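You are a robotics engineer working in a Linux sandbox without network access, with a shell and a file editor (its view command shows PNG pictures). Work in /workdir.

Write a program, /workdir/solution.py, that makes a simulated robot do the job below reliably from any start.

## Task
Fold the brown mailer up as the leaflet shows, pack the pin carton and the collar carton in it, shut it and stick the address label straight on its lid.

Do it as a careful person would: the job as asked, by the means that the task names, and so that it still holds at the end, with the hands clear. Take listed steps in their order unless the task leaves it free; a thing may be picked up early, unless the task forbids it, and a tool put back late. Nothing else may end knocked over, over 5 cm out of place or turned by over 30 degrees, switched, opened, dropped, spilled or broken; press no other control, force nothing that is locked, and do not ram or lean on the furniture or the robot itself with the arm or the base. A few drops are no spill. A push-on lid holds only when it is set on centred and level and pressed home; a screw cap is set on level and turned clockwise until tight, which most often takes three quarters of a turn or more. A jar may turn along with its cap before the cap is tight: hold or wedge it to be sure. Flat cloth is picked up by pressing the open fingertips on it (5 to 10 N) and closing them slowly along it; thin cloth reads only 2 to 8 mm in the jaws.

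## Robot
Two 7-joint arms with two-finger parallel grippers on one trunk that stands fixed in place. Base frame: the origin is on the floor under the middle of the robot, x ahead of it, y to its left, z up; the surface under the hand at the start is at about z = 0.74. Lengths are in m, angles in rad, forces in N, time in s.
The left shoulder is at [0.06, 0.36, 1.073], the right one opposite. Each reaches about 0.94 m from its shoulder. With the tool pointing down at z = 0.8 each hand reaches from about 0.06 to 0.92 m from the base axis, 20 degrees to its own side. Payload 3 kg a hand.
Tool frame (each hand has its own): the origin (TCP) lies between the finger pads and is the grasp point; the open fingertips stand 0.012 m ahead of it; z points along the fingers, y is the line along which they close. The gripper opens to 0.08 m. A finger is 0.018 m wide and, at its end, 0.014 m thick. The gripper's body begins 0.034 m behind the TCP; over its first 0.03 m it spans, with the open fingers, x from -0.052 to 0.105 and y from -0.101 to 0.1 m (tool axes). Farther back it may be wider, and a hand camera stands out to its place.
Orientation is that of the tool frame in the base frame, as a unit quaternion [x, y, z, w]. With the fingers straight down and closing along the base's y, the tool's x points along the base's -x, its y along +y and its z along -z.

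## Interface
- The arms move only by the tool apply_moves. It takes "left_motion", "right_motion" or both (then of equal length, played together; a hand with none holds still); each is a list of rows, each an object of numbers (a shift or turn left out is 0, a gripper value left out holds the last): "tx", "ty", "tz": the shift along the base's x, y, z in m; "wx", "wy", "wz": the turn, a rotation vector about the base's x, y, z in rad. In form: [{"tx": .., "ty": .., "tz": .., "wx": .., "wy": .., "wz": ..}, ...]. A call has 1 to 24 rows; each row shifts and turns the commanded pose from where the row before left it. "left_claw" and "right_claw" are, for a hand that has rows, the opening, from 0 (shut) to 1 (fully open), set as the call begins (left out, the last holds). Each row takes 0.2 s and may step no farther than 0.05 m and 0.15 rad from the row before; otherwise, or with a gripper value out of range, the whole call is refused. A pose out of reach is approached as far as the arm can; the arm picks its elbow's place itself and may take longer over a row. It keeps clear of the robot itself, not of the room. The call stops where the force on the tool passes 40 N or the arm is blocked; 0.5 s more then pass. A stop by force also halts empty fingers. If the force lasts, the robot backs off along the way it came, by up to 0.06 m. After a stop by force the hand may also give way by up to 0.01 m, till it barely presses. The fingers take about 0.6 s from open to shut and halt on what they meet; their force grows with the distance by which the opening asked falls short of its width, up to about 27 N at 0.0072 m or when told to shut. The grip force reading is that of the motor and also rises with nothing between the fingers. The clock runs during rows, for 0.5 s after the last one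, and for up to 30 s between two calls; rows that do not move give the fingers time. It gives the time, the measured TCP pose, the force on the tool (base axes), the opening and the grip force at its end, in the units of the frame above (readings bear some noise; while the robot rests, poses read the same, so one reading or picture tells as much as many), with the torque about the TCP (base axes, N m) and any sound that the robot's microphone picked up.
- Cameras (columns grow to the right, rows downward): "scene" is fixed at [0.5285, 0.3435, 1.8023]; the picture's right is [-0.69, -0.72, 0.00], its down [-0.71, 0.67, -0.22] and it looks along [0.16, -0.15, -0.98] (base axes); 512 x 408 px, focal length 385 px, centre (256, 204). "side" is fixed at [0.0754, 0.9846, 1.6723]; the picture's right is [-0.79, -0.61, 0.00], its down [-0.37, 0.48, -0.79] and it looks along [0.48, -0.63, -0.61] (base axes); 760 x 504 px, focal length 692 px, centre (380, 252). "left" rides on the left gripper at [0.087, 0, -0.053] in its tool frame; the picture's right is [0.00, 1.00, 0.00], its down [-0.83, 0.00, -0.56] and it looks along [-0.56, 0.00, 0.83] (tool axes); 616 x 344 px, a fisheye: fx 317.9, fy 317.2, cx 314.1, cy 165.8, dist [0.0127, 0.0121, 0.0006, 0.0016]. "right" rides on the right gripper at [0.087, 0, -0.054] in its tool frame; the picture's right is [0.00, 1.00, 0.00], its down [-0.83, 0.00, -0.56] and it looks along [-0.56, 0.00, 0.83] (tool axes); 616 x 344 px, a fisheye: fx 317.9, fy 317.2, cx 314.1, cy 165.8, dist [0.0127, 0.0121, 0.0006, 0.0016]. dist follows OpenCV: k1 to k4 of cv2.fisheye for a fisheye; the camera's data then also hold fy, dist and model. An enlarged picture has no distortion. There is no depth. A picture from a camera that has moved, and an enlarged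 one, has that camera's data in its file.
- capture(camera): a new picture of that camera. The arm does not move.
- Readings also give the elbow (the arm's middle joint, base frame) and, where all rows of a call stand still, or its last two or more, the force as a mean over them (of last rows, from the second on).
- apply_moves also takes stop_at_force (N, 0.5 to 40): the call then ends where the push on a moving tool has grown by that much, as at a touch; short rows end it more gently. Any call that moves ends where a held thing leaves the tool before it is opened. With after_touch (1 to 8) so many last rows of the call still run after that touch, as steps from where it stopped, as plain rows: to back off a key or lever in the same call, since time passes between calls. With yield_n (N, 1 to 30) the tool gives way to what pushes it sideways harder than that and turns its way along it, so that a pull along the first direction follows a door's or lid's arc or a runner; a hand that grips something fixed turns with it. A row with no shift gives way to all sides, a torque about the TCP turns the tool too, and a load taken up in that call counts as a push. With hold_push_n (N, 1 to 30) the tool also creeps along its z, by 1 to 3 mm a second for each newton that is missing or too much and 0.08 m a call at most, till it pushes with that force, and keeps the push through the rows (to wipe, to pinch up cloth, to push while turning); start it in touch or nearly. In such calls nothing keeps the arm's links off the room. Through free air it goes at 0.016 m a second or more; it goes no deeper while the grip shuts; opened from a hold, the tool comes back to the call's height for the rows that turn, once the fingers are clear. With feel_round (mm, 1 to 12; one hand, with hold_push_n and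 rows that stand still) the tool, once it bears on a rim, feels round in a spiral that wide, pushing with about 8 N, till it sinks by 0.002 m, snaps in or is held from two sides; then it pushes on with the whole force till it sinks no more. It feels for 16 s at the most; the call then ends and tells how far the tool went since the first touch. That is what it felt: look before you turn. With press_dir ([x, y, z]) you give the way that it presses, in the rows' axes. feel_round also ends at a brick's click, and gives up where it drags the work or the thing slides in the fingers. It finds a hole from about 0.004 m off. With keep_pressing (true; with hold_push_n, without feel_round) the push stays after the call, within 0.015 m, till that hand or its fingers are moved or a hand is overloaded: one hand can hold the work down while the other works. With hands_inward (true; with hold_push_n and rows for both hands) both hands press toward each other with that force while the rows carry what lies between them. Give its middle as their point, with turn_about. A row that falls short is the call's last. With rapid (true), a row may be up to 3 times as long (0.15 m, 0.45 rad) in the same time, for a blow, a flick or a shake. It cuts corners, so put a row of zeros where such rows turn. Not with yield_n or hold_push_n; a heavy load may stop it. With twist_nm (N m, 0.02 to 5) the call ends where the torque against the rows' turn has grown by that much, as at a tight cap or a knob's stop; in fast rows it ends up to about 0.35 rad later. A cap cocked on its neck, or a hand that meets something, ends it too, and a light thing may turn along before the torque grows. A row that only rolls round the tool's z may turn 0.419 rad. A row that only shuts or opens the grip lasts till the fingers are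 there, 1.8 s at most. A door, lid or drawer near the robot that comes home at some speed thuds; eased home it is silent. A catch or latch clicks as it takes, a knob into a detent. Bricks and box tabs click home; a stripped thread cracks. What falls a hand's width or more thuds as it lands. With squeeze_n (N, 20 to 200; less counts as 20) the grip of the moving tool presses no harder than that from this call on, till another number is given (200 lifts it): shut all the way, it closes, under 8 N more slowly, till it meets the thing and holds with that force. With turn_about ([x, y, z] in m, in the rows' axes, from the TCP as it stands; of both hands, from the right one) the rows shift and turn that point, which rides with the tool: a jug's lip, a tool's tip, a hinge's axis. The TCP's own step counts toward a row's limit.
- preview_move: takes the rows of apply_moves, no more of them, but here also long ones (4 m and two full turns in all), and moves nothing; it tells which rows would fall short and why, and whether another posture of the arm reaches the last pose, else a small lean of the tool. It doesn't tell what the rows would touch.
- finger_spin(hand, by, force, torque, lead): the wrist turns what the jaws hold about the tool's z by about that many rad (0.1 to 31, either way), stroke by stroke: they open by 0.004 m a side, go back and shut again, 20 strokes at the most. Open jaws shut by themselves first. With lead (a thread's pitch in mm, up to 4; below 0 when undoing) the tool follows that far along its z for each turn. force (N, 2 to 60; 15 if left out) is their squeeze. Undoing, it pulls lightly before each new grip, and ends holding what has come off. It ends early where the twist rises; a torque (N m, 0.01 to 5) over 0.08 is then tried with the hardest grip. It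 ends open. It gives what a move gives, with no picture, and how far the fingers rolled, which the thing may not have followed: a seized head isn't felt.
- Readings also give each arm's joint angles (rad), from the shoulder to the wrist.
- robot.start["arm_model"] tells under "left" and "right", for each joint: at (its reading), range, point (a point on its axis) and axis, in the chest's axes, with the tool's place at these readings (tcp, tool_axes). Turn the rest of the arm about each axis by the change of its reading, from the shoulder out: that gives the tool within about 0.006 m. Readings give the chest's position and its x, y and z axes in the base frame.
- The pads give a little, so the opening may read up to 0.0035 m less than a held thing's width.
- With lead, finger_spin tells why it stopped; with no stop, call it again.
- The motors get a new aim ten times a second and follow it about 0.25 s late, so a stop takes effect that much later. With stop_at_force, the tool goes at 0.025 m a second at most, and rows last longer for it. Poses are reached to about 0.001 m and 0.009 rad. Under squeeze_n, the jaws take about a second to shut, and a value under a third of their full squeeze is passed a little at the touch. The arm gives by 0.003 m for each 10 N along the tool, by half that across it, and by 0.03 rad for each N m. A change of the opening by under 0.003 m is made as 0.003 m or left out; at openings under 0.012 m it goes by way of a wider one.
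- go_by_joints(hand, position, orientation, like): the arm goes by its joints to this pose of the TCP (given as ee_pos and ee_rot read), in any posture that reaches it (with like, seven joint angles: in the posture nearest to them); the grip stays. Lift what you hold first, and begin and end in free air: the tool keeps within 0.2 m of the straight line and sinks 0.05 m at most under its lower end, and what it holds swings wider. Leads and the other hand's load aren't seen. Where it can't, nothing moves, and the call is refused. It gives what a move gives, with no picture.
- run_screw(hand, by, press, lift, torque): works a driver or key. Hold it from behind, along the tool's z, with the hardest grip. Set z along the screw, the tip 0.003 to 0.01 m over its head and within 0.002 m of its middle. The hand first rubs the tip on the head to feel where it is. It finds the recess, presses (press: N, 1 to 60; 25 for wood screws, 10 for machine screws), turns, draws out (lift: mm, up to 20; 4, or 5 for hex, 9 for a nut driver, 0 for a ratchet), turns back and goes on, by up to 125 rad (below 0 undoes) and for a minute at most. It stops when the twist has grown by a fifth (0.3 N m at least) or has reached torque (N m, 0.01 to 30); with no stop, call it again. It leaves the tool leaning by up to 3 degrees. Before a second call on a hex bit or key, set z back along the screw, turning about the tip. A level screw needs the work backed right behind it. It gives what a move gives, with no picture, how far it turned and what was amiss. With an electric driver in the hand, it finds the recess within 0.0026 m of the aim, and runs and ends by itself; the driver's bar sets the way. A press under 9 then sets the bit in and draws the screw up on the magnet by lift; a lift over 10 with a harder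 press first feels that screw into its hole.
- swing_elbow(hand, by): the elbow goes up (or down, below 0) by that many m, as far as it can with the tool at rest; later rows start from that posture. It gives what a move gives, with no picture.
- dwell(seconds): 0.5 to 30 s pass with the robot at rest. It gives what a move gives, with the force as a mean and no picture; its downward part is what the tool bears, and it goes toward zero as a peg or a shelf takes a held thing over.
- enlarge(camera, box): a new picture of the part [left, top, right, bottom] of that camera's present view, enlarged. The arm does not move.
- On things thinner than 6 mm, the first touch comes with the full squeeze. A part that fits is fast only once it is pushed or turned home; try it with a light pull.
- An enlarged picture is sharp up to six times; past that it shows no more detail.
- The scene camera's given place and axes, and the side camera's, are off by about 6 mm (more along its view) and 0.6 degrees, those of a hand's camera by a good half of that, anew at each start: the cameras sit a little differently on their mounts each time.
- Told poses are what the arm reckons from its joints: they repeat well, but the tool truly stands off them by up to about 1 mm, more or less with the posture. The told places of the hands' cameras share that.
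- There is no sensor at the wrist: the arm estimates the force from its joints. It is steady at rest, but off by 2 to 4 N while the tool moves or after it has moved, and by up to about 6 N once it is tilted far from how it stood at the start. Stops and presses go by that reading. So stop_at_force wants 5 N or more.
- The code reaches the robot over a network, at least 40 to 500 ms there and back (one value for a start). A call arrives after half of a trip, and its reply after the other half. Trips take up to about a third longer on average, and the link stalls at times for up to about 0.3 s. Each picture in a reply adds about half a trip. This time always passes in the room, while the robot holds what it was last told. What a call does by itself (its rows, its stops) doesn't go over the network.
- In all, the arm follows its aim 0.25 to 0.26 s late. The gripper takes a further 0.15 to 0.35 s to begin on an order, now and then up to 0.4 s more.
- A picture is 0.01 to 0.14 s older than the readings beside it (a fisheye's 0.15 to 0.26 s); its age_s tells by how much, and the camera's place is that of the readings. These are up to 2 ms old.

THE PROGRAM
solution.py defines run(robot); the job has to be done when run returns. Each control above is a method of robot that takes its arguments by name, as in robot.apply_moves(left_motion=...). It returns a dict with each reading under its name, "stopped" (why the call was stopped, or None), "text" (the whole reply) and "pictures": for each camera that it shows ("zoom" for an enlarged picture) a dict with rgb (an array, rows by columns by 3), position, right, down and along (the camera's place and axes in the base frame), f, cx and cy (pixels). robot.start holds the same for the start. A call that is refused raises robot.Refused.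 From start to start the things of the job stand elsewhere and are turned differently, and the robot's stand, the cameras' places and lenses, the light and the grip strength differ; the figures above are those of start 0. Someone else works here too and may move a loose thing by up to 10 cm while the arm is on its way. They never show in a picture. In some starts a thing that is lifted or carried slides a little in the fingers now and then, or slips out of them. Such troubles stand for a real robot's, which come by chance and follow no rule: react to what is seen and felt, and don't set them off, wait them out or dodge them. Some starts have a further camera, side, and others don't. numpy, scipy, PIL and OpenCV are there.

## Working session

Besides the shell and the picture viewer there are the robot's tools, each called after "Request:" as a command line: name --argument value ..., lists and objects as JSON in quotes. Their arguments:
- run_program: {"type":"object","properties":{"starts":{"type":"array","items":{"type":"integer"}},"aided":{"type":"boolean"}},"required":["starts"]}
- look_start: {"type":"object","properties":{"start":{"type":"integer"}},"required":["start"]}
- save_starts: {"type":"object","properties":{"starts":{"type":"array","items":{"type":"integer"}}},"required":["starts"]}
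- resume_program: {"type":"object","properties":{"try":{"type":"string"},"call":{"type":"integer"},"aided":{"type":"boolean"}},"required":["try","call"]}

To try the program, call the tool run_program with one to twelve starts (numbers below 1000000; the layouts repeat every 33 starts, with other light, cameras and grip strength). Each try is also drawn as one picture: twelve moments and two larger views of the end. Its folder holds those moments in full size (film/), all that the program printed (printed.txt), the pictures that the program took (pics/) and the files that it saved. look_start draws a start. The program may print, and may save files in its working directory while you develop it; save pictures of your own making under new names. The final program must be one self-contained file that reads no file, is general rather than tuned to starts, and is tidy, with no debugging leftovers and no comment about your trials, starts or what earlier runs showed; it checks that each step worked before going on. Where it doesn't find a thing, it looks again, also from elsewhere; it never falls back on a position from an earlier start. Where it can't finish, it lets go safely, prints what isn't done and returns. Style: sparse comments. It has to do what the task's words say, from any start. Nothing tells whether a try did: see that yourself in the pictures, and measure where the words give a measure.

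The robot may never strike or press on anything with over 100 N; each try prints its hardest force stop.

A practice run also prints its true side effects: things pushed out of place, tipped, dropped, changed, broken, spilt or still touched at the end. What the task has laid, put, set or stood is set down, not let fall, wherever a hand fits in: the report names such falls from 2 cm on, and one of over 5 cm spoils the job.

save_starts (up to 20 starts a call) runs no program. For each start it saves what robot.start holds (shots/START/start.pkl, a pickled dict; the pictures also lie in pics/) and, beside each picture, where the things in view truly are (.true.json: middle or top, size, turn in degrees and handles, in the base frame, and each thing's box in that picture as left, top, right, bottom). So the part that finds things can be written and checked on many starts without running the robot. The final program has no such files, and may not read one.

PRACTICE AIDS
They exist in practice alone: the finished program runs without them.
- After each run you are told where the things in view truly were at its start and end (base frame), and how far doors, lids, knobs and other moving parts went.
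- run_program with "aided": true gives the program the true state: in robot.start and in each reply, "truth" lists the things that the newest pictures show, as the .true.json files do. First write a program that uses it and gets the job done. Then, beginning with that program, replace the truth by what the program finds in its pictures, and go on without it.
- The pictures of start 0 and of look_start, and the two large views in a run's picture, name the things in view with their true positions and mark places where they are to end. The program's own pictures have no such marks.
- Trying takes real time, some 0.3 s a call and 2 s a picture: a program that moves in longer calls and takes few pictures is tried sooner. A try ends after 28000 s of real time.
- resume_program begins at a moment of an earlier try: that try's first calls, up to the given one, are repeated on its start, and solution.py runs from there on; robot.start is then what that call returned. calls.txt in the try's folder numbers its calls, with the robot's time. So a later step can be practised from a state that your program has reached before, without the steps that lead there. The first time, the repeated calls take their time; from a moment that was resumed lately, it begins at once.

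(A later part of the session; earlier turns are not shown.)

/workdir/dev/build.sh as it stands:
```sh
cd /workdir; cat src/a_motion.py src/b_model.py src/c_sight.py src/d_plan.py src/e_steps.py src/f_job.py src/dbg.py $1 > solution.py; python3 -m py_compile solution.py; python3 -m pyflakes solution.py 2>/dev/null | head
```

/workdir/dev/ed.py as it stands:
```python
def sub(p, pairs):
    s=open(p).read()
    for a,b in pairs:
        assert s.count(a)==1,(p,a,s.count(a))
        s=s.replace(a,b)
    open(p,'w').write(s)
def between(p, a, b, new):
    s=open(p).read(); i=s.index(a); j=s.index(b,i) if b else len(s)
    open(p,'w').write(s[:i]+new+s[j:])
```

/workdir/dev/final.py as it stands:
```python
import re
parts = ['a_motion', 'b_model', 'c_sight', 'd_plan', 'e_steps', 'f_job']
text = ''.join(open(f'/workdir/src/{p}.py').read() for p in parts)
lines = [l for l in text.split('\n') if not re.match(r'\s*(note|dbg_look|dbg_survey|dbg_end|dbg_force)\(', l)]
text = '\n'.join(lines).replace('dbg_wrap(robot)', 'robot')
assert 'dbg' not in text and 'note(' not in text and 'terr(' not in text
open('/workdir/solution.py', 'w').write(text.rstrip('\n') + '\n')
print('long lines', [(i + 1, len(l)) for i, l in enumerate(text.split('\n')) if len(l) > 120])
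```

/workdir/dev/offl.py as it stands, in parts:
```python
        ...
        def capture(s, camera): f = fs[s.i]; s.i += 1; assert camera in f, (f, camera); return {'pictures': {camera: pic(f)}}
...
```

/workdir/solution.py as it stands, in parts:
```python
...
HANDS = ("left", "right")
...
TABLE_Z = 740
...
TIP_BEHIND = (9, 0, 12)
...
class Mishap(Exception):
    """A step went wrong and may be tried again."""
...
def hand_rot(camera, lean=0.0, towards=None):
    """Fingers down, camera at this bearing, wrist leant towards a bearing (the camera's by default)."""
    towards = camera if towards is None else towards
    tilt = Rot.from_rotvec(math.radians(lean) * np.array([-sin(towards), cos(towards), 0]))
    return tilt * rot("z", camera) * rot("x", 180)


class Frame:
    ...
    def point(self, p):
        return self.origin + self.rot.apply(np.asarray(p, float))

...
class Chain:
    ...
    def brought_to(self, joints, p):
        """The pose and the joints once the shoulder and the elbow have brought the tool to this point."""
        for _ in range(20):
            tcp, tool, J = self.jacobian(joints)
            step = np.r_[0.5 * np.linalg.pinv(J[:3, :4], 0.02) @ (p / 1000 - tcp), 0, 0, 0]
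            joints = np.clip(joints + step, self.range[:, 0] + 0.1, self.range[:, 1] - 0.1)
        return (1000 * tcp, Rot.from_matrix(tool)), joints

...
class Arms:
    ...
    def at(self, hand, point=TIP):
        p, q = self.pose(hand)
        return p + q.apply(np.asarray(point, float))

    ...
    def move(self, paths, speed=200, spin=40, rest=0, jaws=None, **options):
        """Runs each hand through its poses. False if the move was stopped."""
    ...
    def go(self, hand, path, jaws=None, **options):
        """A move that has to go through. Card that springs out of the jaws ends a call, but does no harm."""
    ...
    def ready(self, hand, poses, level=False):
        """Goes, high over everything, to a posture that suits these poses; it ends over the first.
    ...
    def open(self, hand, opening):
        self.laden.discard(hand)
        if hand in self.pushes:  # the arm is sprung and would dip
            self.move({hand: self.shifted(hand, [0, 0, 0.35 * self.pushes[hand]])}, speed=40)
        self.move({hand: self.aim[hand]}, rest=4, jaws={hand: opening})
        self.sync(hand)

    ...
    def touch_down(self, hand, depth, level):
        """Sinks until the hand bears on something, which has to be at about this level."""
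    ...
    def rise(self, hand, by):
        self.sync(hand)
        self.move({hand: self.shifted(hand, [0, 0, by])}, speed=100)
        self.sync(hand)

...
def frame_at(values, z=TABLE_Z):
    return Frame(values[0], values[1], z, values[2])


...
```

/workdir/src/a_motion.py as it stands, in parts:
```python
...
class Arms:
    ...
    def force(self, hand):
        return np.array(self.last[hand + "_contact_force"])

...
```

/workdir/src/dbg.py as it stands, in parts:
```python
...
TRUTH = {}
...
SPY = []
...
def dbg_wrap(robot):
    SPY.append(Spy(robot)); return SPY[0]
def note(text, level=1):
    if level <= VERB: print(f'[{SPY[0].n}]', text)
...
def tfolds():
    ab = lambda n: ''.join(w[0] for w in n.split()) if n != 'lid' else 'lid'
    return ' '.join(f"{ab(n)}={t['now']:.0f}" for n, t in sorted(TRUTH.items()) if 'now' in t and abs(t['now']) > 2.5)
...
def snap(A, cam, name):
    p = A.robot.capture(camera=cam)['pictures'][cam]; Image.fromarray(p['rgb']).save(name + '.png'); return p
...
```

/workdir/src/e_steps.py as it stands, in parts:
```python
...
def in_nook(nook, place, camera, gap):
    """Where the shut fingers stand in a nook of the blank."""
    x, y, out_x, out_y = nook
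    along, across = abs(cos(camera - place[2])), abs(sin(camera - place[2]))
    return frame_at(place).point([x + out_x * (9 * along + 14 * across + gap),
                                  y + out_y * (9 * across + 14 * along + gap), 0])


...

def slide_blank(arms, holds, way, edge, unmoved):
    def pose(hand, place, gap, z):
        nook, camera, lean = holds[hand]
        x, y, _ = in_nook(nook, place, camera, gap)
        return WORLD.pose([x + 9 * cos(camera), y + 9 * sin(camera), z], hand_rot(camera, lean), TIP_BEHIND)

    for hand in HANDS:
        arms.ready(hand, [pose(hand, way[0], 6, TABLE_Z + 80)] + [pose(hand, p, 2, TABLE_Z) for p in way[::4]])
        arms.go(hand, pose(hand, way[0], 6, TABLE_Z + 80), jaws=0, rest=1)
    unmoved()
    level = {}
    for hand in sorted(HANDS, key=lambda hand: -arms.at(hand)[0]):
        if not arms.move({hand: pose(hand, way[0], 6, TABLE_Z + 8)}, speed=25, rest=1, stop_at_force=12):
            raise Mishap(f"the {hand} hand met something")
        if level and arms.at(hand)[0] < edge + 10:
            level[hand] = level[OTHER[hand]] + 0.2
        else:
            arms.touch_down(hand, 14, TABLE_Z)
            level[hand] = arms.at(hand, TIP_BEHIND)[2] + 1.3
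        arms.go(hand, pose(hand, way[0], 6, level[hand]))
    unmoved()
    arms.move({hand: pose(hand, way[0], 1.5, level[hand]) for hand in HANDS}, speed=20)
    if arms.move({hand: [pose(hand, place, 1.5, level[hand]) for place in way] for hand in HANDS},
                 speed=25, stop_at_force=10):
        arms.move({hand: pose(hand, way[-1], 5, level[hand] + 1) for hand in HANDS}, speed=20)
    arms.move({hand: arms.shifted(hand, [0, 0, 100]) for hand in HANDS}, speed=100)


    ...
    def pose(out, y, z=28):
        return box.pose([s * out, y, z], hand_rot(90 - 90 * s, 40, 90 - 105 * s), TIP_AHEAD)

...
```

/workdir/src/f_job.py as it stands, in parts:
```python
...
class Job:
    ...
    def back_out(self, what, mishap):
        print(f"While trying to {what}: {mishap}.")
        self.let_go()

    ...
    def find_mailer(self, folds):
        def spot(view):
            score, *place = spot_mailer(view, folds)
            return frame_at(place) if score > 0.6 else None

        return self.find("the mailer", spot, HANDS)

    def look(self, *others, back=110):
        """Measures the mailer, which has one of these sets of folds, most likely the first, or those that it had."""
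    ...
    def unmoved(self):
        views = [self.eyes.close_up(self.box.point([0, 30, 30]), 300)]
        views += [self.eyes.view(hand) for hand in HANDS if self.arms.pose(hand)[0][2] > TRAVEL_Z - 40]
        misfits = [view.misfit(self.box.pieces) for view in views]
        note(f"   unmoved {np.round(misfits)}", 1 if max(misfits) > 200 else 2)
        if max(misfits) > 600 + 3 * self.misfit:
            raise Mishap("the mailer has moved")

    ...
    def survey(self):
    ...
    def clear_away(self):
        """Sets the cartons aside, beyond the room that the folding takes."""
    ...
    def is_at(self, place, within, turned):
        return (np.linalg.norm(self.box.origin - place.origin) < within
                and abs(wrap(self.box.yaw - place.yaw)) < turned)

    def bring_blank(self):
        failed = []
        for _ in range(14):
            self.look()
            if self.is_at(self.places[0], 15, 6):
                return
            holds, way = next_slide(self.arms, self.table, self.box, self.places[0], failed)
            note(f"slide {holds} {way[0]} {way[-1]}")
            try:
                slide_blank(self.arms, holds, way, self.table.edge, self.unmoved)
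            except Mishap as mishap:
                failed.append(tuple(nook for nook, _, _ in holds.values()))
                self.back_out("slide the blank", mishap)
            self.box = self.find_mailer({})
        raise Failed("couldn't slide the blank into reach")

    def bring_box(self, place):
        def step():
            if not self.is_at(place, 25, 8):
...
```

```bash
cd /workdir && python3 - <<'E'
import sys; sys.path.insert(0,'dev')
from ed import sub, between
import subprocess
f=[p for p in ('src/d_plan.py','src/e_steps.py') if 'def slide_blank' in open(p).read()][0]
between(f, """    for hand in HANDS:
        arms.ready(hand, [pose(hand, way[0], 6, TABLE_Z + 80)]""", """    unmoved()
    arms.move({hand: pose(hand, way[0], 1.5""", '''    def sink(hand, place, z):
        if not arms.move({hand: pose(hand, place, 6, z + 8)}, speed=25, rest=1, stop_at_force=12):
            raise Mishap(f"the {hand} hand met something")

    def feel_level(hand, place, card):
        """The height at which the fingertips just clear the table."""
        sink(hand, place, TABLE_Z + card)
        arms.touch_down(hand, 14, TABLE_Z + card)
        note(f"level {hand} card {card} {arms.at(hand, TIP_BEHIND)[2]:.2f}")
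        return arms.at(hand, TIP_BEHIND)[2] - card + 1.3

    level, tips = {}, {hand: in_nook(nook, way[0], camera, 6) for hand, (nook, camera, _) in holds.items()}
    for hand in sorted(HANDS, key=lambda hand: tips[hand][0] >= edge + 10):
        arms.ready(hand, [pose(hand, way[0], 6, TABLE_Z + 80)] + [pose(hand, p, 2, TABLE_Z) for p in way[::4]])
        if tips[hand][0] < edge + 10:  # no table under this nook, so the hand feels for the card farther in
            inward = frame_at(way[0]).point([0, 42, 0]) - tips[hand]
            on_card = way[0] + inward * np.clip((edge + 25 - tips[hand][0]) / inward[0], 0.25, 1)
            arms.go(hand, pose(hand, on_card, 6, TABLE_Z + 80), jaws=0, rest=1)
            level[hand] = feel_level(hand, on_card, 3)
            arms.rise(hand, 30)
        arms.go(hand, pose(hand, way[0], 6, TABLE_Z + 80), jaws=0, rest=1)
    unmoved()
    for hand in sorted(HANDS, key=lambda hand: -tips[hand][0]):
        if hand in level:
            sink(hand, way[0], TABLE_Z)
        else:
            level[hand] = feel_level(hand, way[0], 0)
        arms.go(hand, pose(hand, way[0], 6, level[hand]))
''')
sub('src/f_job.py', [("""        failed = []
        for _ in range(14):
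            self.look()
            if self.is_at(self.places[0], 15, 6):
""", """        failed = []
        self.look()
        for _ in range(14):
            if self.is_at(self.places[0], 15, 6):
"""), ("""                failed.append(tuple(nook for nook, _, _ in holds.values()))
                self.back_out("slide the blank", mishap)
            self.box = self.find_mailer({})
""", """                self.back_out("slide the blank", mishap)
            self.box = self.find_mailer({})
            self.look()
            if self.is_at(frame_at(way[0]), 12, 4):
                failed.append(tuple(nook for nook, _, _ in holds.values()))
""")])
E
cat > dev/x.py <<'E'

def run(robot):
    job = Job(dbg_wrap(robot)); A = job.arms
    try:
        job.survey(); job.clear_away(); job.bring_blank()
        out = []
        for p, card in (([-60, -20], 3), ([-60, -150], 0), ([-60, -20], 3), ([-60, -150], 0)):
            P = lambda z: job.box.pose([*p, z], hand_rot(180 - job.box.yaw), TIP_BEHIND)
            if not out: A.ready("right", [P(80), P(0)])
            A.go("right", P(60), jaws=0, rest=1); A.go("right", P(card + 8), speed=25, rest=1)
            A.touch_down("right", 14, TABLE_Z + card); out.append(round(A.at("right", TIP_BEHIND)[2], 2)); A.rise("right", 50)
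        print("CAL", [float(x) for x in out], "t", round(SPY[0].t))
    except (Failed, Mishap) as e: print('FAILED', e)
    print('.\n' * 2 + ' ' * 3000)
E
bash dev/build.sh dev/x.py; grep -n "def slide_blank" -A48 solution.py | sed -n 1,50p | cut -d- -f2- | tail -n 12
```

```text
                 speed=25, stop_at_force=10):
        arms.move({hand: pose(hand, way[-1], 5, level[hand] + 1) for hand in HANDS}, speed=20)
    arms.move({hand: arms.shifted(hand, [0, 0, 100]) for hand in HANDS}, speed=100)


def hold_down(arms, hand, pose_at, force, opening, unmoved):
    """Presses the blank to the table; pose_at(z) is the hand's pose at that height."""
    arms.ready(hand, [pose_at(130), pose_at(3)])
    arms.go(hand, pose_at(130), jaws=opening, rest=1)
    unmoved()
    arms.go(hand, pose_at(9), rest=1)
    arms.touch_down(hand, 12, TABLE_Z + 3)
```

Request:
run_program --starts '[179,212,245]' --aided true

```text
start 179: the program ran to its end; ended at 718 s after 347 calls; force stops 0; side effects: none; picture: runs/085_start179/film.png
truly, at the start (base frame, m): brown mailer middle [0.603, 0.239, 0.741], turned -73.0 degrees; pin carton middle [0.76, 0.581, 0.75], turned 121.0 degrees; brown mailer inside top [0.607, 0.24, 0.743], turned -73.0 degrees; collar carton middle [0.644, 0.453, 0.749], turned -80.0 degrees; address label middle [0.634, -0.19, 0.815], turned -95.0 degrees; brown mailer right inner wall middle [0.658, 0.058, 0.741], turned to -0.0 degrees (shut 90.0, open 0.0); brown mailer left inner wall middle [0.549, 0.419, 0.741], turned to -0.0 degrees (shut 90.0, open 0.0); label feeder middle [0.678, -0.194, 0.777], turned -95.0 degrees; brown mailer left front ear middle [0.494, 0.318, 0.741], turned to -0.0 degrees (shut 90.0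, open 0.0); brown mailer left wall top middle [0.559, 0.387, 0.741], turned to -0.0 degrees (shut 90.0, open 0.0); brown mailer right wall top middle [0.648, 0.09, 0.741], turned to -0.0 degrees (shut 90.0, open 0.0); brown mailer left outer wall middle [0.569, 0.354, 0.741], turned to -0.0 degrees (shut 90.0, open 0.0); brown mailer right front ear middle [0.556, 0.112, 0.741], turned to -0.0 degrees (shut 90.0, open 0.0); brown mailer right outer wall middle [0.638, 0.124, 0.741], turned to -0.0 degrees (shut 90.0, open 0.0); brown mailer right back ear middle [0.713, 0.159, 0.741], turned to 0.0 degrees (shut 90.0, open 0.0); brown mailer left back ear middle [0.651, 0.365, 0.741], turned to 0.0 degrees (shut 90.0, open 0.0)
truly, at the end (base frame, m): brown mailer middle [0.675, 0.146, 0.741], turned -1.0 degrees; pin carton middle [0.574, 0.656, 0.75], turned -179.0 degrees; brown mailer inside top [0.675, 0.15, 0.743], turned -1.0 degrees; collar carton middle [0.708, 0.656, 0.749], turned 0.0 degrees; address label middle [0.634, -0.19, 0.815], turned -95.0 degrees; brown mailer front wall middle [0.674, 0.063, 0.742], turned to 0.0 degrees (shut 90.0, open 0.0); brown mailer left front ear middle [0.566, 0.066, 0.742], turned to 0.2 degrees (shut 90.0, open 0.0); brown mailer left outer wall middle [0.555, 0.148, 0.742], turned to 0.0 degrees (shut 90.0, open 0.0); brown mailer right front ear middle [0.781, 0.063, 0.742], turned to 0.0 degrees (shut 90.0, open 0.0); brown mailer left wall top middle [0.52, 0.148, 0.742], turned to 0.3 degrees (shut 90.0, open 0.0); label feeder middle [0.678, -0.194, 0.777], turned -95.0 degrees; brown mailer left inner wall middle [0.486, 0.149, 0.742], turned to 0.0 degrees (shut 90.0, open 0.0); brown mailer right outer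 wall middle [0.795, 0.144, 0.742], turned to 0.0 degrees (shut 90.0, open 0.0); brown mailer left back ear middle [0.569, 0.229, 0.742], turned to 0.0 degrees (shut 90.0, open 0.0); brown mailer back wall middle [0.676, 0.229, 0.741], turned to -0.0 degrees (shut 90.0, open 0.0); brown mailer right wall top middle [0.83, 0.144, 0.742], turned to 0.4 degrees (shut 90.0, open 0.0)
truly, parts that move: brown mailer right inner wall turns from 90 (shut) to 0 (open) degrees: -0 at the start, -0 to -0 on the way, 0 at the end; brown mailer left inner wall turns from 90 (shut) to 0 (open) degrees: -0 at the start, -0 to -0 on the way, 0 at the end; brown mailer left front ear turns from 90 (shut) to 0 (open) degrees: -0 at the start, -0 to 0.2 on the way, 0.2 at the end; brown mailer left wall top turns from 90 (shut) to 0 (open) degrees: -0 at the start, -0 to 0.3 on the way, 0.3 at the end; brown mailer right wall top turns from 90 (shut) to 0 (open) degrees: -0 at the start, -0 to 0.4 on the way, 0.4 at the end; brown mailer left outer wall turns from 90 (shut) to 0 (open) degrees: -0 at the start, -0.7 to 0.1 on the way, 0 at the end; brown mailer right front ear turns from 90 (shut) to 0 (open) degrees: -0 at the start, -0 to 0.1 on the way, 0 at the end; brown mailer right outer wall turns from 90 (shut) to 0 (open) degrees: -0 at the start, -0 to 0.1 on the way, 0 at the end

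start 212: the program ran to its end; ended at 372 s after 183 calls; force stops 0; side effects: none; picture: runs/085_start212/film.png
truly, at the start (base frame, m): brown mailer middle [0.603, 0.239, 0.741], turned -73.0 degrees; pin carton middle [0.76, 0.582, 0.75], turned 121.0 degrees; brown mailer inside top [0.607, 0.24, 0.743], turned -73.0 degrees; collar carton middle [0.644, 0.454, 0.749], turned -80.0 degrees; address label middle [0.634, -0.19, 0.815], turned -95.0 degrees; brown mailer right front ear middle [0.556, 0.112, 0.741], turned to -0.0 degrees (shut 90.0, open 0.0); brown mailer right inner wall middle [0.658, 0.058, 0.741], turned to -0.0 degrees (shut 90.0, open 0.0); brown mailer right wall top middle [0.648, 0.091, 0.741], turned to -0.0 degrees (shut 90.0, open 0.0); brown mailer right outer wall middle [0.638, 0.124, 0.741], turned to -0.0 degrees (shut 90.0, open 0.0); brown mailer front wall middle [0.524, 0.215, 0.741], turned to 0.0 degrees (shut 90.0, open 0.0); label feeder middle [0.678, -0.194, 0.777], turned -95.0 degrees; brown mailer right back ear middle [0.712, 0.159, 0.741], turned to 0.0 degrees (shut 90.0, open 0.0); brown mailer back wall middle [0.683, 0.263, 0.741], turned to -0.0 degrees (shut 90.0, open 0.0); brown mailer left front ear middle [0.494, 0.318, 0.741], turned to -0.0 degrees (shut 90.0, open 0.0)
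truly, at the end (base frame, m): brown mailer middle [0.677, 0.152, 0.741], turned 0.0 degrees; pin carton middle [0.575, 0.655, 0.75], turned 180.0 degrees; brown mailer inside top [0.676, 0.156, 0.743], turned 0.0 degrees; collar carton middle [0.71, 0.655, 0.749], turned 0.0 degrees; address label middle [0.634, -0.19, 0.815], turned -95.0 degrees; brown mailer front wall middle [0.677, 0.069, 0.742], turned to 0.0 degrees (shut 90.0, open 0.0); brown mailer left front ear middle [0.569, 0.07, 0.742], turned to 0.0 degrees (shut 90.0, open 0.0); brown mailer left outer wall middle [0.557, 0.151, 0.742], turned to 0.0 degrees (shut 90.0, open 0.0); brown mailer right front ear middle [0.785, 0.071, 0.742], turned to 0.0 degrees (shut 90.0, open 0.0); brown mailer left wall top middle [0.522, 0.151, 0.742], turned to 0.1 degrees (shut 90.0, open 0.0); label feeder middle [0.678, -0.194, 0.777], turned -95.0 degrees; brown mailer left inner wall middle [0.488, 0.151, 0.742], turned to 0.0 degrees (shut 90.0, open 0.0); brown mailer right outer wall middle [0.797, 0.153, 0.742], turned to 0.0 degrees (shut 90.0, open 0.0); brown mailer left back ear middle [0.568, 0.233, 0.742], turned to 0.1 degrees (shut 90.0, open 0.0); brown mailer back wall middle [0.676, 0.235, 0.742], turned to 0.0 degrees (shut 90.0, open 0.0); brown mailer right wall top middle [0.831, 0.153, 0.742], turned to 0.1 degrees (shut 90.0, open 0.0)
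truly, parts that move: brown mailer right front ear turns from 90 (shut) to 0 (open) degrees: -0 at the start, -0 to -0 on the way, 0 at the end; brown mailer right inner wall turns from 90 (shut) to 0 (open) degrees: -0 at the start, -0 to -0 on the way, -0 at the end; brown mailer right wall top turns from 90 (shut) to 0 (open) degrees: -0 at the start, -0 to 0.1 on the way, 0.1 at the end; brown mailer right outer wall turns from 90 (shut) to 0 (open) degrees: -0 at the start, -0 to -0 on the way, 0 at the end; brown mailer front wall turns from 90 (shut) to 0 (open) degrees: 0 at the start, 0 to 0 on the way, 0 at the end; brown mailer right back ear turns from 90 (shut) to 0 (open) degrees: 0 at the start, 0 to 0.1 on the way, 0.1 at the end; brown mailer back wall turns from 90 (shut) to 0 (open) degrees: -0 at the start, -0 to -0 on the way, 0 at the end; brown mailer left front ear turns from 90 (shut) to 0 (open) degrees: -0 at the start, -0 to 0.1 on the way, 0 at the end

start 245: the program ran to its end; ended at 408 s after 191 calls; force stops 0; side effects: none; picture: runs/085_start245/film.png
truly, at the start (base frame, m): brown mailer middle [0.603, 0.239, 0.741], turned -73.0 degrees; pin carton middle [0.76, 0.581, 0.75], turned 121.0 degrees; brown mailer inside top [0.607, 0.24, 0.743], turned -73.0 degrees; collar carton middle [0.644, 0.453, 0.749], turned -80.0 degrees; address label middle [0.634, -0.19, 0.815], turned -95.0 degrees; brown mailer right inner wall middle [0.658, 0.058, 0.741], turned to -0.0 degrees (shut 90.0, open 0.0); brown mailer left front ear middle [0.494, 0.318, 0.741], turned to -0.0 degrees (shut 90.0, open 0.0); label feeder middle [0.678, -0.194, 0.777], turned -95.0 degrees; brown mailer right wall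 top middle [0.648, 0.09, 0.741], turned to -0.0 degrees (shut 90.0, open 0.0); brown mailer left inner wall middle [0.549, 0.419, 0.741], turned to -0.0 degrees (shut 90.0, open 0.0); brown mailer left wall top middle [0.559, 0.387, 0.741], turned to -0.0 degrees (shut 90.0, open 0.0); brown mailer right outer wall middle [0.638, 0.124, 0.741], turned to -0.0 degrees (shut 90.0, open 0.0); brown mailer left outer wall middle [0.569, 0.354, 0.741], turned to -0.0 degrees (shut 90.0, open 0.0); brown mailer right front ear middle [0.556, 0.112, 0.741], turned to -0.0 degrees (shut 90.0, open 0.0); brown mailer right back ear middle [0.713, 0.159, 0.741], turned to 0.0 degrees (shut 90.0, open 0.0); brown mailer front wall middle [0.524, 0.215, 0.741], turned to 0.0 degrees (shut 90.0, open 0.0)
truly, at the end (base frame, m): brown mailer middle [0.679, 0.151, 0.741], turned 0.0 degrees; pin carton middle [0.577, 0.655, 0.75], turned 180.0 degrees; brown mailer inside top [0.679, 0.155, 0.743], turned 0.0 degrees; collar carton middle [0.713, 0.655, 0.749], turned 0.0 degrees; address label middle [0.634, -0.19, 0.815], turned -95.0 degrees; brown mailer front wall middle [0.679, 0.069, 0.742], turned to 0.0 degrees (shut 90.0, open 0.0); brown mailer left front ear middle [0.572, 0.069, 0.742], turned to 0.0 degrees (shut 90.0, open 0.0); brown mailer left outer wall middle [0.559, 0.151, 0.742], turned to 0.0 degrees (shut 90.0, open 0.0); brown mailer right front ear middle [0.787, 0.07, 0.742], turned to 0.0 degrees (shut 90.0, open 0.0); brown mailer left wall top middle [0.524, 0.151, 0.742], turned to 0.1 degrees (shut 90.0, open 0.0); label feeder middle [0.678, -0.194, 0.777], turned -95.0 degrees; brown mailer left inner wall middle [0.49, 0.151, 0.742], turned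 to 0.0 degrees (shut 90.0, open 0.0); brown mailer right outer wall middle [0.799, 0.152, 0.741], turned to -0.0 degrees (shut 90.0, open 0.0); brown mailer left back ear middle [0.571, 0.232, 0.742], turned to 0.0 degrees (shut 90.0, open 0.0); brown mailer back wall middle [0.679, 0.234, 0.742], turned to 0.0 degrees (shut 90.0, open 0.0); brown mailer right wall top middle [0.834, 0.152, 0.742], turned to 0.1 degrees (shut 90.0, open 0.0)
truly, parts that move: brown mailer right inner wall turns from 90 (shut) to 0 (open) degrees: -0 at the start, -0 to -0 on the way, -0 at the end; brown mailer left front ear turns from 90 (shut) to 0 (open) degrees: -0 at the start, -0 to 0.1 on the way, 0 at the end; brown mailer right wall top turns from 90 (shut) to 0 (open) degrees: -0 at the start, -0 to 0.1 on the way, 0.1 at the end; brown mailer left inner wall turns from 90 (shut) to 0 (open) degrees: -0 at the start, -0 to -0 on the way, 0 at the end; brown mailer left wall top turns from 90 (shut) to 0 (open) degrees: -0 at the start, -0 to 0.1 on the way, 0.1 at the end; brown mailer right outer wall turns from 90 (shut) to 0 (open) degrees: -0 at the start, -0 to -0 on the way, -0 at the end; brown mailer left outer wall turns from 90 (shut) to 0 (open) degrees: -0 at the start, -0 to -0 on the way, 0 at the end; brown mailer right front ear turns from 90 (shut) to 0 (open) degrees: -0 at the start, -0 to -0 on the way, 0 at the end
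```

```bash
cd /workdir && for s in 179 212 245; do echo == $s; grep -h "level\|slide\|CAL\|FAILED\|While\|STOPPED" runs/085_start$s/printed.txt | sed -E "s/'left': \(\(([-0-9.]+), ([-0-9.]+), [-0-9]+, [-0-9]+\), /L(\1,\2 /; s/'right': \(\(([-0-9.]+), ([-0-9.]+), [-0-9]+, [-0-9]+\), /R(\1,\2 /; s/^\[[0-9]+\] //" | awk '/^slide/{printf "\n%s", $0; next}{printf " | %s", $0}' | sed 's/level //g; s/  */ /g' | cut -c1-220; echo; done
```

```text
== 179

slide {L(-133,53.5 180, 0), R(133,-53.5 180, 0)} [603.1 239.4 -73.3] [648.5 163.9 -30.9] | left card 0 741.44 | right card 0 740.40
slide {L(-133,53.5 180, 0), R(133,-53.5 150, 20)} [643.4 165.7 -32.9] [654.3 161. -21.9] | right card 0 740.06 | left card 0 741.50
slide {L(72.7,209 180, 20), R(-133,-53.5 180, 0)} [650.1 163.3 -23.3] [678. 150. -0.] | right card 3 743.08 | left card 0 741.84
slide {L(-133,53.5 180, 0), R(133,-53.5 180, 20)} [657.7 161. -19.4] [606.8 110.1 -19.4] | right card 0 740.03 | left card 0 741.30
slide {L(-72.7,209 180, 0), R(133,-53.5 180, 20)} [609.4 117.4 -18.1] [647.4 133.1 -3.6] | right card 0 740.17 | left card 0 741.60
slide {L(-72.7,209 180, 0), R(133,-53.5 180, 20)} [621.7 122.6 -19.2] [647.2 133.1 -3.8] | right card 0 740.16 | left card 0 741.52
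slide {L(-133,53.5 180, 0), R(133,-53.5 180, 20)} [627.6 125.7 -19.5] [641.6 123.3 -0. ] | left card 3 744.34 | right card 0 740.16
slide {L(-133,53.5 180, 0), R(133,-53.5 180, 20)} [632.8 120.5 -14.1] [683.8 69.6 -14.1] | left card 3 744.22 | right card 0 739.92
slide {L(-133,53.5 180, 0), R(133,-53.5 180, 20)} [649.7 113.7 -12.1] [649.7 173.7 -12.1] | right card 0 740.05 | left card 0 741.22
slide {L(72.7,209 180, 0), R(-133,-53.5 180, 0)} [648.1 125.1 -9.3] [678. 150. -0.] | right card 3 743.08 | left card 0 741.72 | CAL [742.88, 740.0, 742.88, 739.9] t 718

== 212

slide {L(-133,53.5 180, 0), R(133,-53.5 180, 0)} [603.5 240.5 -73.1] [648.5 163.9 -30.8] | left card 0 741.05 | right card 0 740.68
slide {L(-133,53.5 180, 0), R(133,-53.5 150, 20)} [646. 166.7 -32.1] [654.7 160.9 -21.4] | right card 0 740.56 | left card 0 741.00
slide {L(72.7,209 180, 20), R(-133,-53.5 180, 0)} [651.8 163.4 -22.1] [678. 150. -0.] | right card 3 743.50 | left card 0 741.15
slide {L(72.7,209 180, 0), R(-133,-53.5 180, 0)} [675.4 158. -8.2] [678. 150. 0.] | left card 0 741.10 | right card 0 740.65 | CAL [743.4, 740.5, 743.56, 740.5] t 372

== 245

slide {L(-133,53.5 180, 0), R(133,-53.5 180, 0)} [603.5 238.2 -73.4] [651.4 164. -30.9] | left card 0 740.68 | right card 0 740.20
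slide {L(-133,53.5 180, 0), R(133,-53.5 150, 20)} [645.2 163.9 -32.9] [657.3 161. -22. ] | right card 0 740.26 | left card 0 740.62
slide {L(72.7,209 180, 20), R(-133,-53.5 180, 0)} [653.5 161. -22.9] [681. 150. 0.] | right card 3 743.24 | left card 0 740.74
slide {L(72.7,209 180, 0), R(-133,-53.5 180, 0)} [669.3 154.1 -15.2] [681. 150. 0.] | right card 3 743.45 | left card 0 740.56 | CAL [743.24, 740.3, 742.98, 740.28] t 408
```

```bash
cd /workdir && python3 - <<'E'
import re
for s in (179, 212, 245):
    L=[l.split() for l in open(f'runs/085_start{s}/calls.txt') if l[0].isdigit()]
    t=[float(l[1]) for l in L]; k=[l[3] for l in L]
    idx=[i for i in range(1,len(L)-6) if k[i]=='enlarge' and k[i-1]=='apply_moves' and k[i+1]=='apply_moves' and k[i+2]=='apply_moves' and t[i+1]-t[i]<2]
    print(s, end=': ')
    for i in idx:
        j=i+2; d=[]
        while k[j]=='apply_moves': d.append(round(t[j]-t[j-1],1)); j+=1
        print(L[i][0], d, end='; ')
    print()
E
grep -h "  > \|REFUSED" runs/085_start179/printed.txt | cut -c1-200 | head; grep -n "stop_at_force=10" -B3 -A3 src/*.py | head -20
```

```text
179: 75 [5.7, 5.5, 0.9, 1.2, 1.7]; 102 [3.0, 1.1, 1.8]; 133 [2.3, 1.8]; 157 [4.5, 1.1, 1.8]; 182 [2.6, 1.8]; 206 [2.1, 1.7]; 233 [2.6, 1.8]; 263 [2.5, 1.7]; 287 [2.8, 1.9]; 317 [4.7, 1.2, 1.8]; 
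212: 74 [5.6, 5.6, 0.9, 1.3, 1.8]; 101 [3.0, 1.2, 1.8]; 129 [4.7, 1.8]; 153 [3.2, 1.2, 1.8]; 
245: 73 [5.6, 5.7, 1.0, 1.3, 1.8]; 100 [3.2, 1.3, 1.9]; 128 [3.3, 1.9]; 158 [3.8, 1.3, 1.8]; 
src/e_steps.py-114-    unmoved()
src/e_steps.py-115-    arms.move({hand: pose(hand, way[0], 1.5, level[hand]) for hand in HANDS}, speed=20)
src/e_steps.py-116-    if arms.move({hand: [pose(hand, place, 1.5, level[hand]) for place in way] for hand in HANDS},
src/e_steps.py:117:                 speed=25, stop_at_force=10):
src/e_steps.py-118-        arms.move({hand: pose(hand, way[-1], 5, level[hand] + 1) for hand in HANDS}, speed=20)
src/e_steps.py-119-    arms.move({hand: arms.shifted(hand, [0, 0, 100]) for hand in HANDS}, speed=100)
src/e_steps.py-120-
```

```bash
cd /workdir && cat > dev/x.py <<'E'

_move = Arms.move
def move(self, paths, *a, **k):
    before = {h: self.force(h) for h in HANDS}; p0 = {h: self.pose(h)[0] for h in HANDS}
    ok = _move(self, paths, *a, **k)
    if k.get('stop_at_force') == 10 and len(paths) == 2:
        f = lambda v: '[' + ' '.join(f'{x:.1f}' for x in v) + ']'
        print('SL', ok, (self.last['stopped'] or '')[:90], *[f"{h[0].upper()} went {f(self.pose(h)[0] - p0[h])} F {f(before[h])}->{f(self.force(h))}" for h in HANDS])
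        if not ok:
            self.robot.capture(camera='scene'); t = TRUTH['brown mailer']; print('   truth', np.round(np.array(t['centre']) * 1000, 1), t['yaw'], t['tilt'], tfolds())
            for h in HANDS: snap(self, h, f'stop{SPY[0].n}_{h}')
    return ok
Arms.move = move
def run(robot):
    job = Job(dbg_wrap(robot)); A = job.arms
    try:
        job.survey(); job.clear_away(); job.bring_blank()
    except (Failed, Mishap) as e: print('FAILED', e)
    print('.\n' * 2 + ' ' * 3000)
E
bash dev/build.sh dev/x.py
```

```text
(no output)
```

Request:
run_program --starts '[179]' --aided true

```text
start 179: the program ran to its end; ended at 344 s after 173 calls; force stops 0; side effects: none; picture: runs/086_start179/film.png
truly, at the start (base frame, m): brown mailer middle [0.603, 0.239, 0.741], turned -73.0 degrees; pin carton middle [0.76, 0.581, 0.75], turned 121.0 degrees; brown mailer inside top [0.607, 0.24, 0.743], turned -73.0 degrees; collar carton middle [0.644, 0.453, 0.749], turned -80.0 degrees; address label middle [0.634, -0.19, 0.815], turned -95.0 degrees; brown mailer right inner wall middle [0.658, 0.058, 0.741], turned to -0.0 degrees (shut 90.0, open 0.0); brown mailer left inner wall middle [0.549, 0.419, 0.741], turned to -0.0 degrees (shut 90.0, open 0.0); label feeder middle [0.678, -0.194, 0.777], turned -95.0 degrees; brown mailer left front ear middle [0.494, 0.318, 0.741], turned to -0.0 degrees (shut 90.0, open 0.0); brown mailer left wall top middle [0.559, 0.387, 0.741], turned to -0.0 degrees (shut 90.0, open 0.0); brown mailer right wall top middle [0.648, 0.09, 0.741], turned to -0.0 degrees (shut 90.0, open 0.0); brown mailer left outer wall middle [0.569, 0.354, 0.741], turned to -0.0 degrees (shut 90.0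, open 0.0); brown mailer right front ear middle [0.556, 0.112, 0.741], turned to -0.0 degrees (shut 90.0, open 0.0); brown mailer right outer wall middle [0.638, 0.124, 0.741], turned to -0.0 degrees (shut 90.0, open 0.0); brown mailer right back ear middle [0.713, 0.159, 0.741], turned to 0.0 degrees (shut 90.0, open 0.0); brown mailer left back ear middle [0.651, 0.365, 0.741], turned to 0.0 degrees (shut 90.0, open 0.0)
truly, at the end (base frame, m): brown mailer middle [0.677, 0.148, 0.742], turned -1.0 degrees; pin carton middle [0.574, 0.655, 0.75], turned -179.0 degrees; brown mailer inside top [0.677, 0.152, 0.743], turned -1.0 degrees; collar carton middle [0.709, 0.654, 0.749], turned 0.0 degrees; address label middle [0.634, -0.19, 0.815], turned -95.0 degrees; label feeder middle [0.678, -0.194, 0.777], turned -95.0 degrees; brown mailer tuck flap middle [0.68, 0.391, 0.742], turned to 0.0 degrees (shut 90.0, open 0.0); brown mailer left lid wing middle [0.579, 0.314, 0.742], turned to 0.2 degrees (shut 90.0, open 0.0); brown mailer left front ear middle [0.568, 0.068, 0.742], turned to 0.0 degrees (shut 90.0, open 0.0); brown mailer lid middle [0.679, 0.313, 0.742], turned to -0.0 degrees (shut 90.0, open 0.0); brown mailer front wall middle [0.676, 0.066, 0.742], turned to -0.0 degrees (shut 90.0, open 0.0); brown mailer left back ear middle [0.57, 0.231, 0.742], turned to 0.3 degrees (shut 90.0, open 0.0); brown mailer right lid wing middle [0.779, 0.311, 0.742], turned to 0.1 degrees (shut 90.0, open 0.0); brown mailer back wall middle [0.678, 0.232, 0.742], turned to 0.0 degrees (shut 90.0, open 0.0); brown mailer left outer wall middle [0.557, 0.15, 0.742], turned to -0.0 degrees (shut 90.0, open 0.0); brown mailer left wall top middle [0.522, 0.15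, 0.742], turned to 0.1 degrees (shut 90.0, open 0.0)
truly, parts that move: brown mailer right inner wall turns from 90 (shut) to 0 (open) degrees: -0 at the start, -0 to -0 on the way, 0 at the end; brown mailer left inner wall turns from 90 (shut) to 0 (open) degrees: -0 at the start, -0 to -0 on the way, 0 at the end; brown mailer left front ear turns from 90 (shut) to 0 (open) degrees: -0 at the start, -0 to 0.1 on the way, 0 at the end; brown mailer left wall top turns from 90 (shut) to 0 (open) degrees: -0 at the start, -0 to 0.1 on the way, 0.1 at the end; brown mailer right wall top turns from 90 (shut) to 0 (open) degrees: -0 at the start, -0 to 0.4 on the way, 0.4 at the end; brown mailer left outer wall turns from 90 (shut) to 0 (open) degrees: -0 at the start, -0 to 0.1 on the way, -0 at the end; brown mailer right front ear turns from 90 (shut) to 0 (open) degrees: -0 at the start, -0 to -0 on the way, 0 at the end; brown mailer right outer wall turns from 90 (shut) to 0 (open) degrees: -0 at the start, -0 to 0.1 on the way, 0 at the end
```

```bash
cd /workdir && d=$(ls -d runs/*_start179 | tail -n1); echo $d; grep -h "slide {\|^SL\|truth\|FAILED\|While" $d/printed.txt | sed -E "s/'left': \(\(([-0-9.]+), ([-0-9.]+), [-0-9]+, [-0-9]+\), /L(\1,\2 /; s/'right': \(\(([-0-9.]+), ([-0-9.]+), [-0-9]+, [-0-9]+\), /R(\1,\2 /; s/^\[[0-9]+\] //; s/  */ /g" | cut -c1-290; ls $d | head -30 | tr '\n' ' '
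```

```text
runs/086_start179
slide {L(-133,53.5 180, 0), R(133,-53.5 180, 0)} [602.9 239.5 -73.2] [648.5 163.9 -30.8]
SL True L went [-67.3 -100.8 0.4] F [-0.4 1.5 0.6]->[-0.9 1.7 1.1] R went [158.5 -50.6 -0.4] F [-0.1 -1.9 0.0]->[-0.3 -2.8 0.8]
slide {L(-133,53.5 180, 0), R(133,-53.5 150, 20)} [643.7 165.5 -32.5] [654.5 161. -21.7]
SL True L went [-12.6 -24.7 0.4] F [-0.8 -0.2 1.2]->[0.9 0.5 0.1] R went [36.5 11.9 -0.1] F [1.3 -2.6 0.1]->[0.0 -1.6 -0.1]
slide {L(72.7,209 180, 20), R(-133,-53.5 180, 0)} [650.4 162.9 -23. ] [678. 150. 0.]
SL False stopped in row 17 (left hand): the force on the tool changed by as much as was asked; the L went [-47.2 37.3 1.8] F [-0.2 -1.0 0.6]->[-4.7 -1.4 4.5] R went [29.0 -51.6 0.5] F [-1.6 -2.1 0.5]->[0.3 -1.5 0.1]
 truth [673. 156. 742.] -11.0 0 
slide {L(72.7,209 180, 0), R(-133,-53.5 180, 0)} [673.4 157. -10.8] [678. 150. 0.]
SL True L went [-39.0 11.8 0.0] F [0.1 0.3 0.3]->[-0.4 1.2 0.6] R went [17.6 -34.4 0.5] F [-0.4 -2.0 0.0]->[0.3 -0.1 -1.0]
calls.txt film film.png pics printed.txt room.png solution.py stop136_left.png stop137_right.png survey.pkl 
```

```bash
cd /workdir && python3 - <<'E'
import sys; sys.path.insert(0,'dev')
from ed import sub
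sub('src/f_job.py', [("if self.is_at(frame_at(way[0]), 12, 4):", "if self.is_at(frame_at(way[0]), 5, 2):"), ("for _ in range(14):\n            if self.is_at(self.places[0]", "for _ in range(20):\n            if self.is_at(self.places[0]")])
E
python3 dev/final.py && python3 dev/lint.py; diff dev/final_v3.py solution.py; cp solution.py dev/final_v4.py
```

```text
long lines []
unused local rest in move
unused local i in move
unused local outline in slab
unused local z in cast
unused local step in outline
unused local unit in outline
unused local kind in fit
unused local corners in errors
unused local yaw in work_place
unused local line in route
unused local turn in route
unused local arms in best_cage
unused local bite in lift_edge
unused local behind in overfold
unused local box in leave_wall
unused local lean in carry_path
unused local frame in label_path
unused local q in label_path
unused local name in both
unused local angle in both
unused local views in look
unused globals {'run'}
unused attrs set()
919c919,930
<     for hand in HANDS:
---
>     def sink(hand, place, z):
>         if not arms.move({hand: pose(hand, place, 6, z + 8)}, speed=25, rest=1, stop_at_force=12):
>             raise Mishap(f"the {hand} hand met something")
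> 
>     def feel_level(hand, place, card):
>         """The height at which the fingertips just clear the table."""
>         sink(hand, place, TABLE_Z + card)
>         arms.touch_down(hand, 14, TABLE_Z + card)
>         return arms.at(hand, TIP_BEHIND)[2] - card + 1.3
> 
>     level, tips = {}, {hand: in_nook(nook, way[0], camera, 6) for hand, (nook, camera, _) in holds.items()}
>     for hand in sorted(HANDS, key=lambda hand: tips[hand][0] >= edge + 10):
920a932,937
>         if tips[hand][0] < edge + 10:  # no table under this nook, so the hand feels for the card farther in
>             inward = frame_at(way[0]).point([0, 42, 0]) - tips[hand]
>             on_card = way[0] + inward * np.clip((edge + 25 - tips[hand][0]) / inward[0], 0.25, 1)
>             arms.go(hand, pose(hand, on_card, 6, TABLE_Z + 80), jaws=0, rest=1)
>             level[hand] = feel_level(hand, on_card, 3)
>             arms.rise(hand, 30)
923,928c940,942
<     level = {}
<     for hand in sorted(HANDS, key=lambda hand: -arms.at(hand)[0]):
<         if not arms.move({hand: pose(hand, way[0], 6, TABLE_Z + 8)}, speed=25, rest=1, stop_at_force=12):
<             raise Mishap(f"the {hand} hand met something")
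<         if level and arms.at(hand)[0] < edge + 10:
<             level[hand] = level[OTHER[hand]] + 0.2
---
>     for hand in sorted(HANDS, key=lambda hand: -tips[hand][0]):
>         if hand in level:
>             sink(hand, way[0], TABLE_Z)
930,931c944
<             arms.touch_down(hand, 14, TABLE_Z)
<             level[hand] = arms.at(hand, TIP_BEHIND)[2] + 1.3
---
>             level[hand] = feel_level(hand, way[0], 0)
1633,1634c1646,1647
<         for _ in range(14):
<             self.look()
---
>         self.look()
>         for _ in range(20):
1641d1653
<                 failed.append(tuple(nook for nook, _, _ in holds.values()))
1643a1656,1658
>             self.look()
>             if self.is_at(frame_at(way[0]), 5, 2):
>                 failed.append(tuple(nook for nook, _, _ in holds.values()))
```

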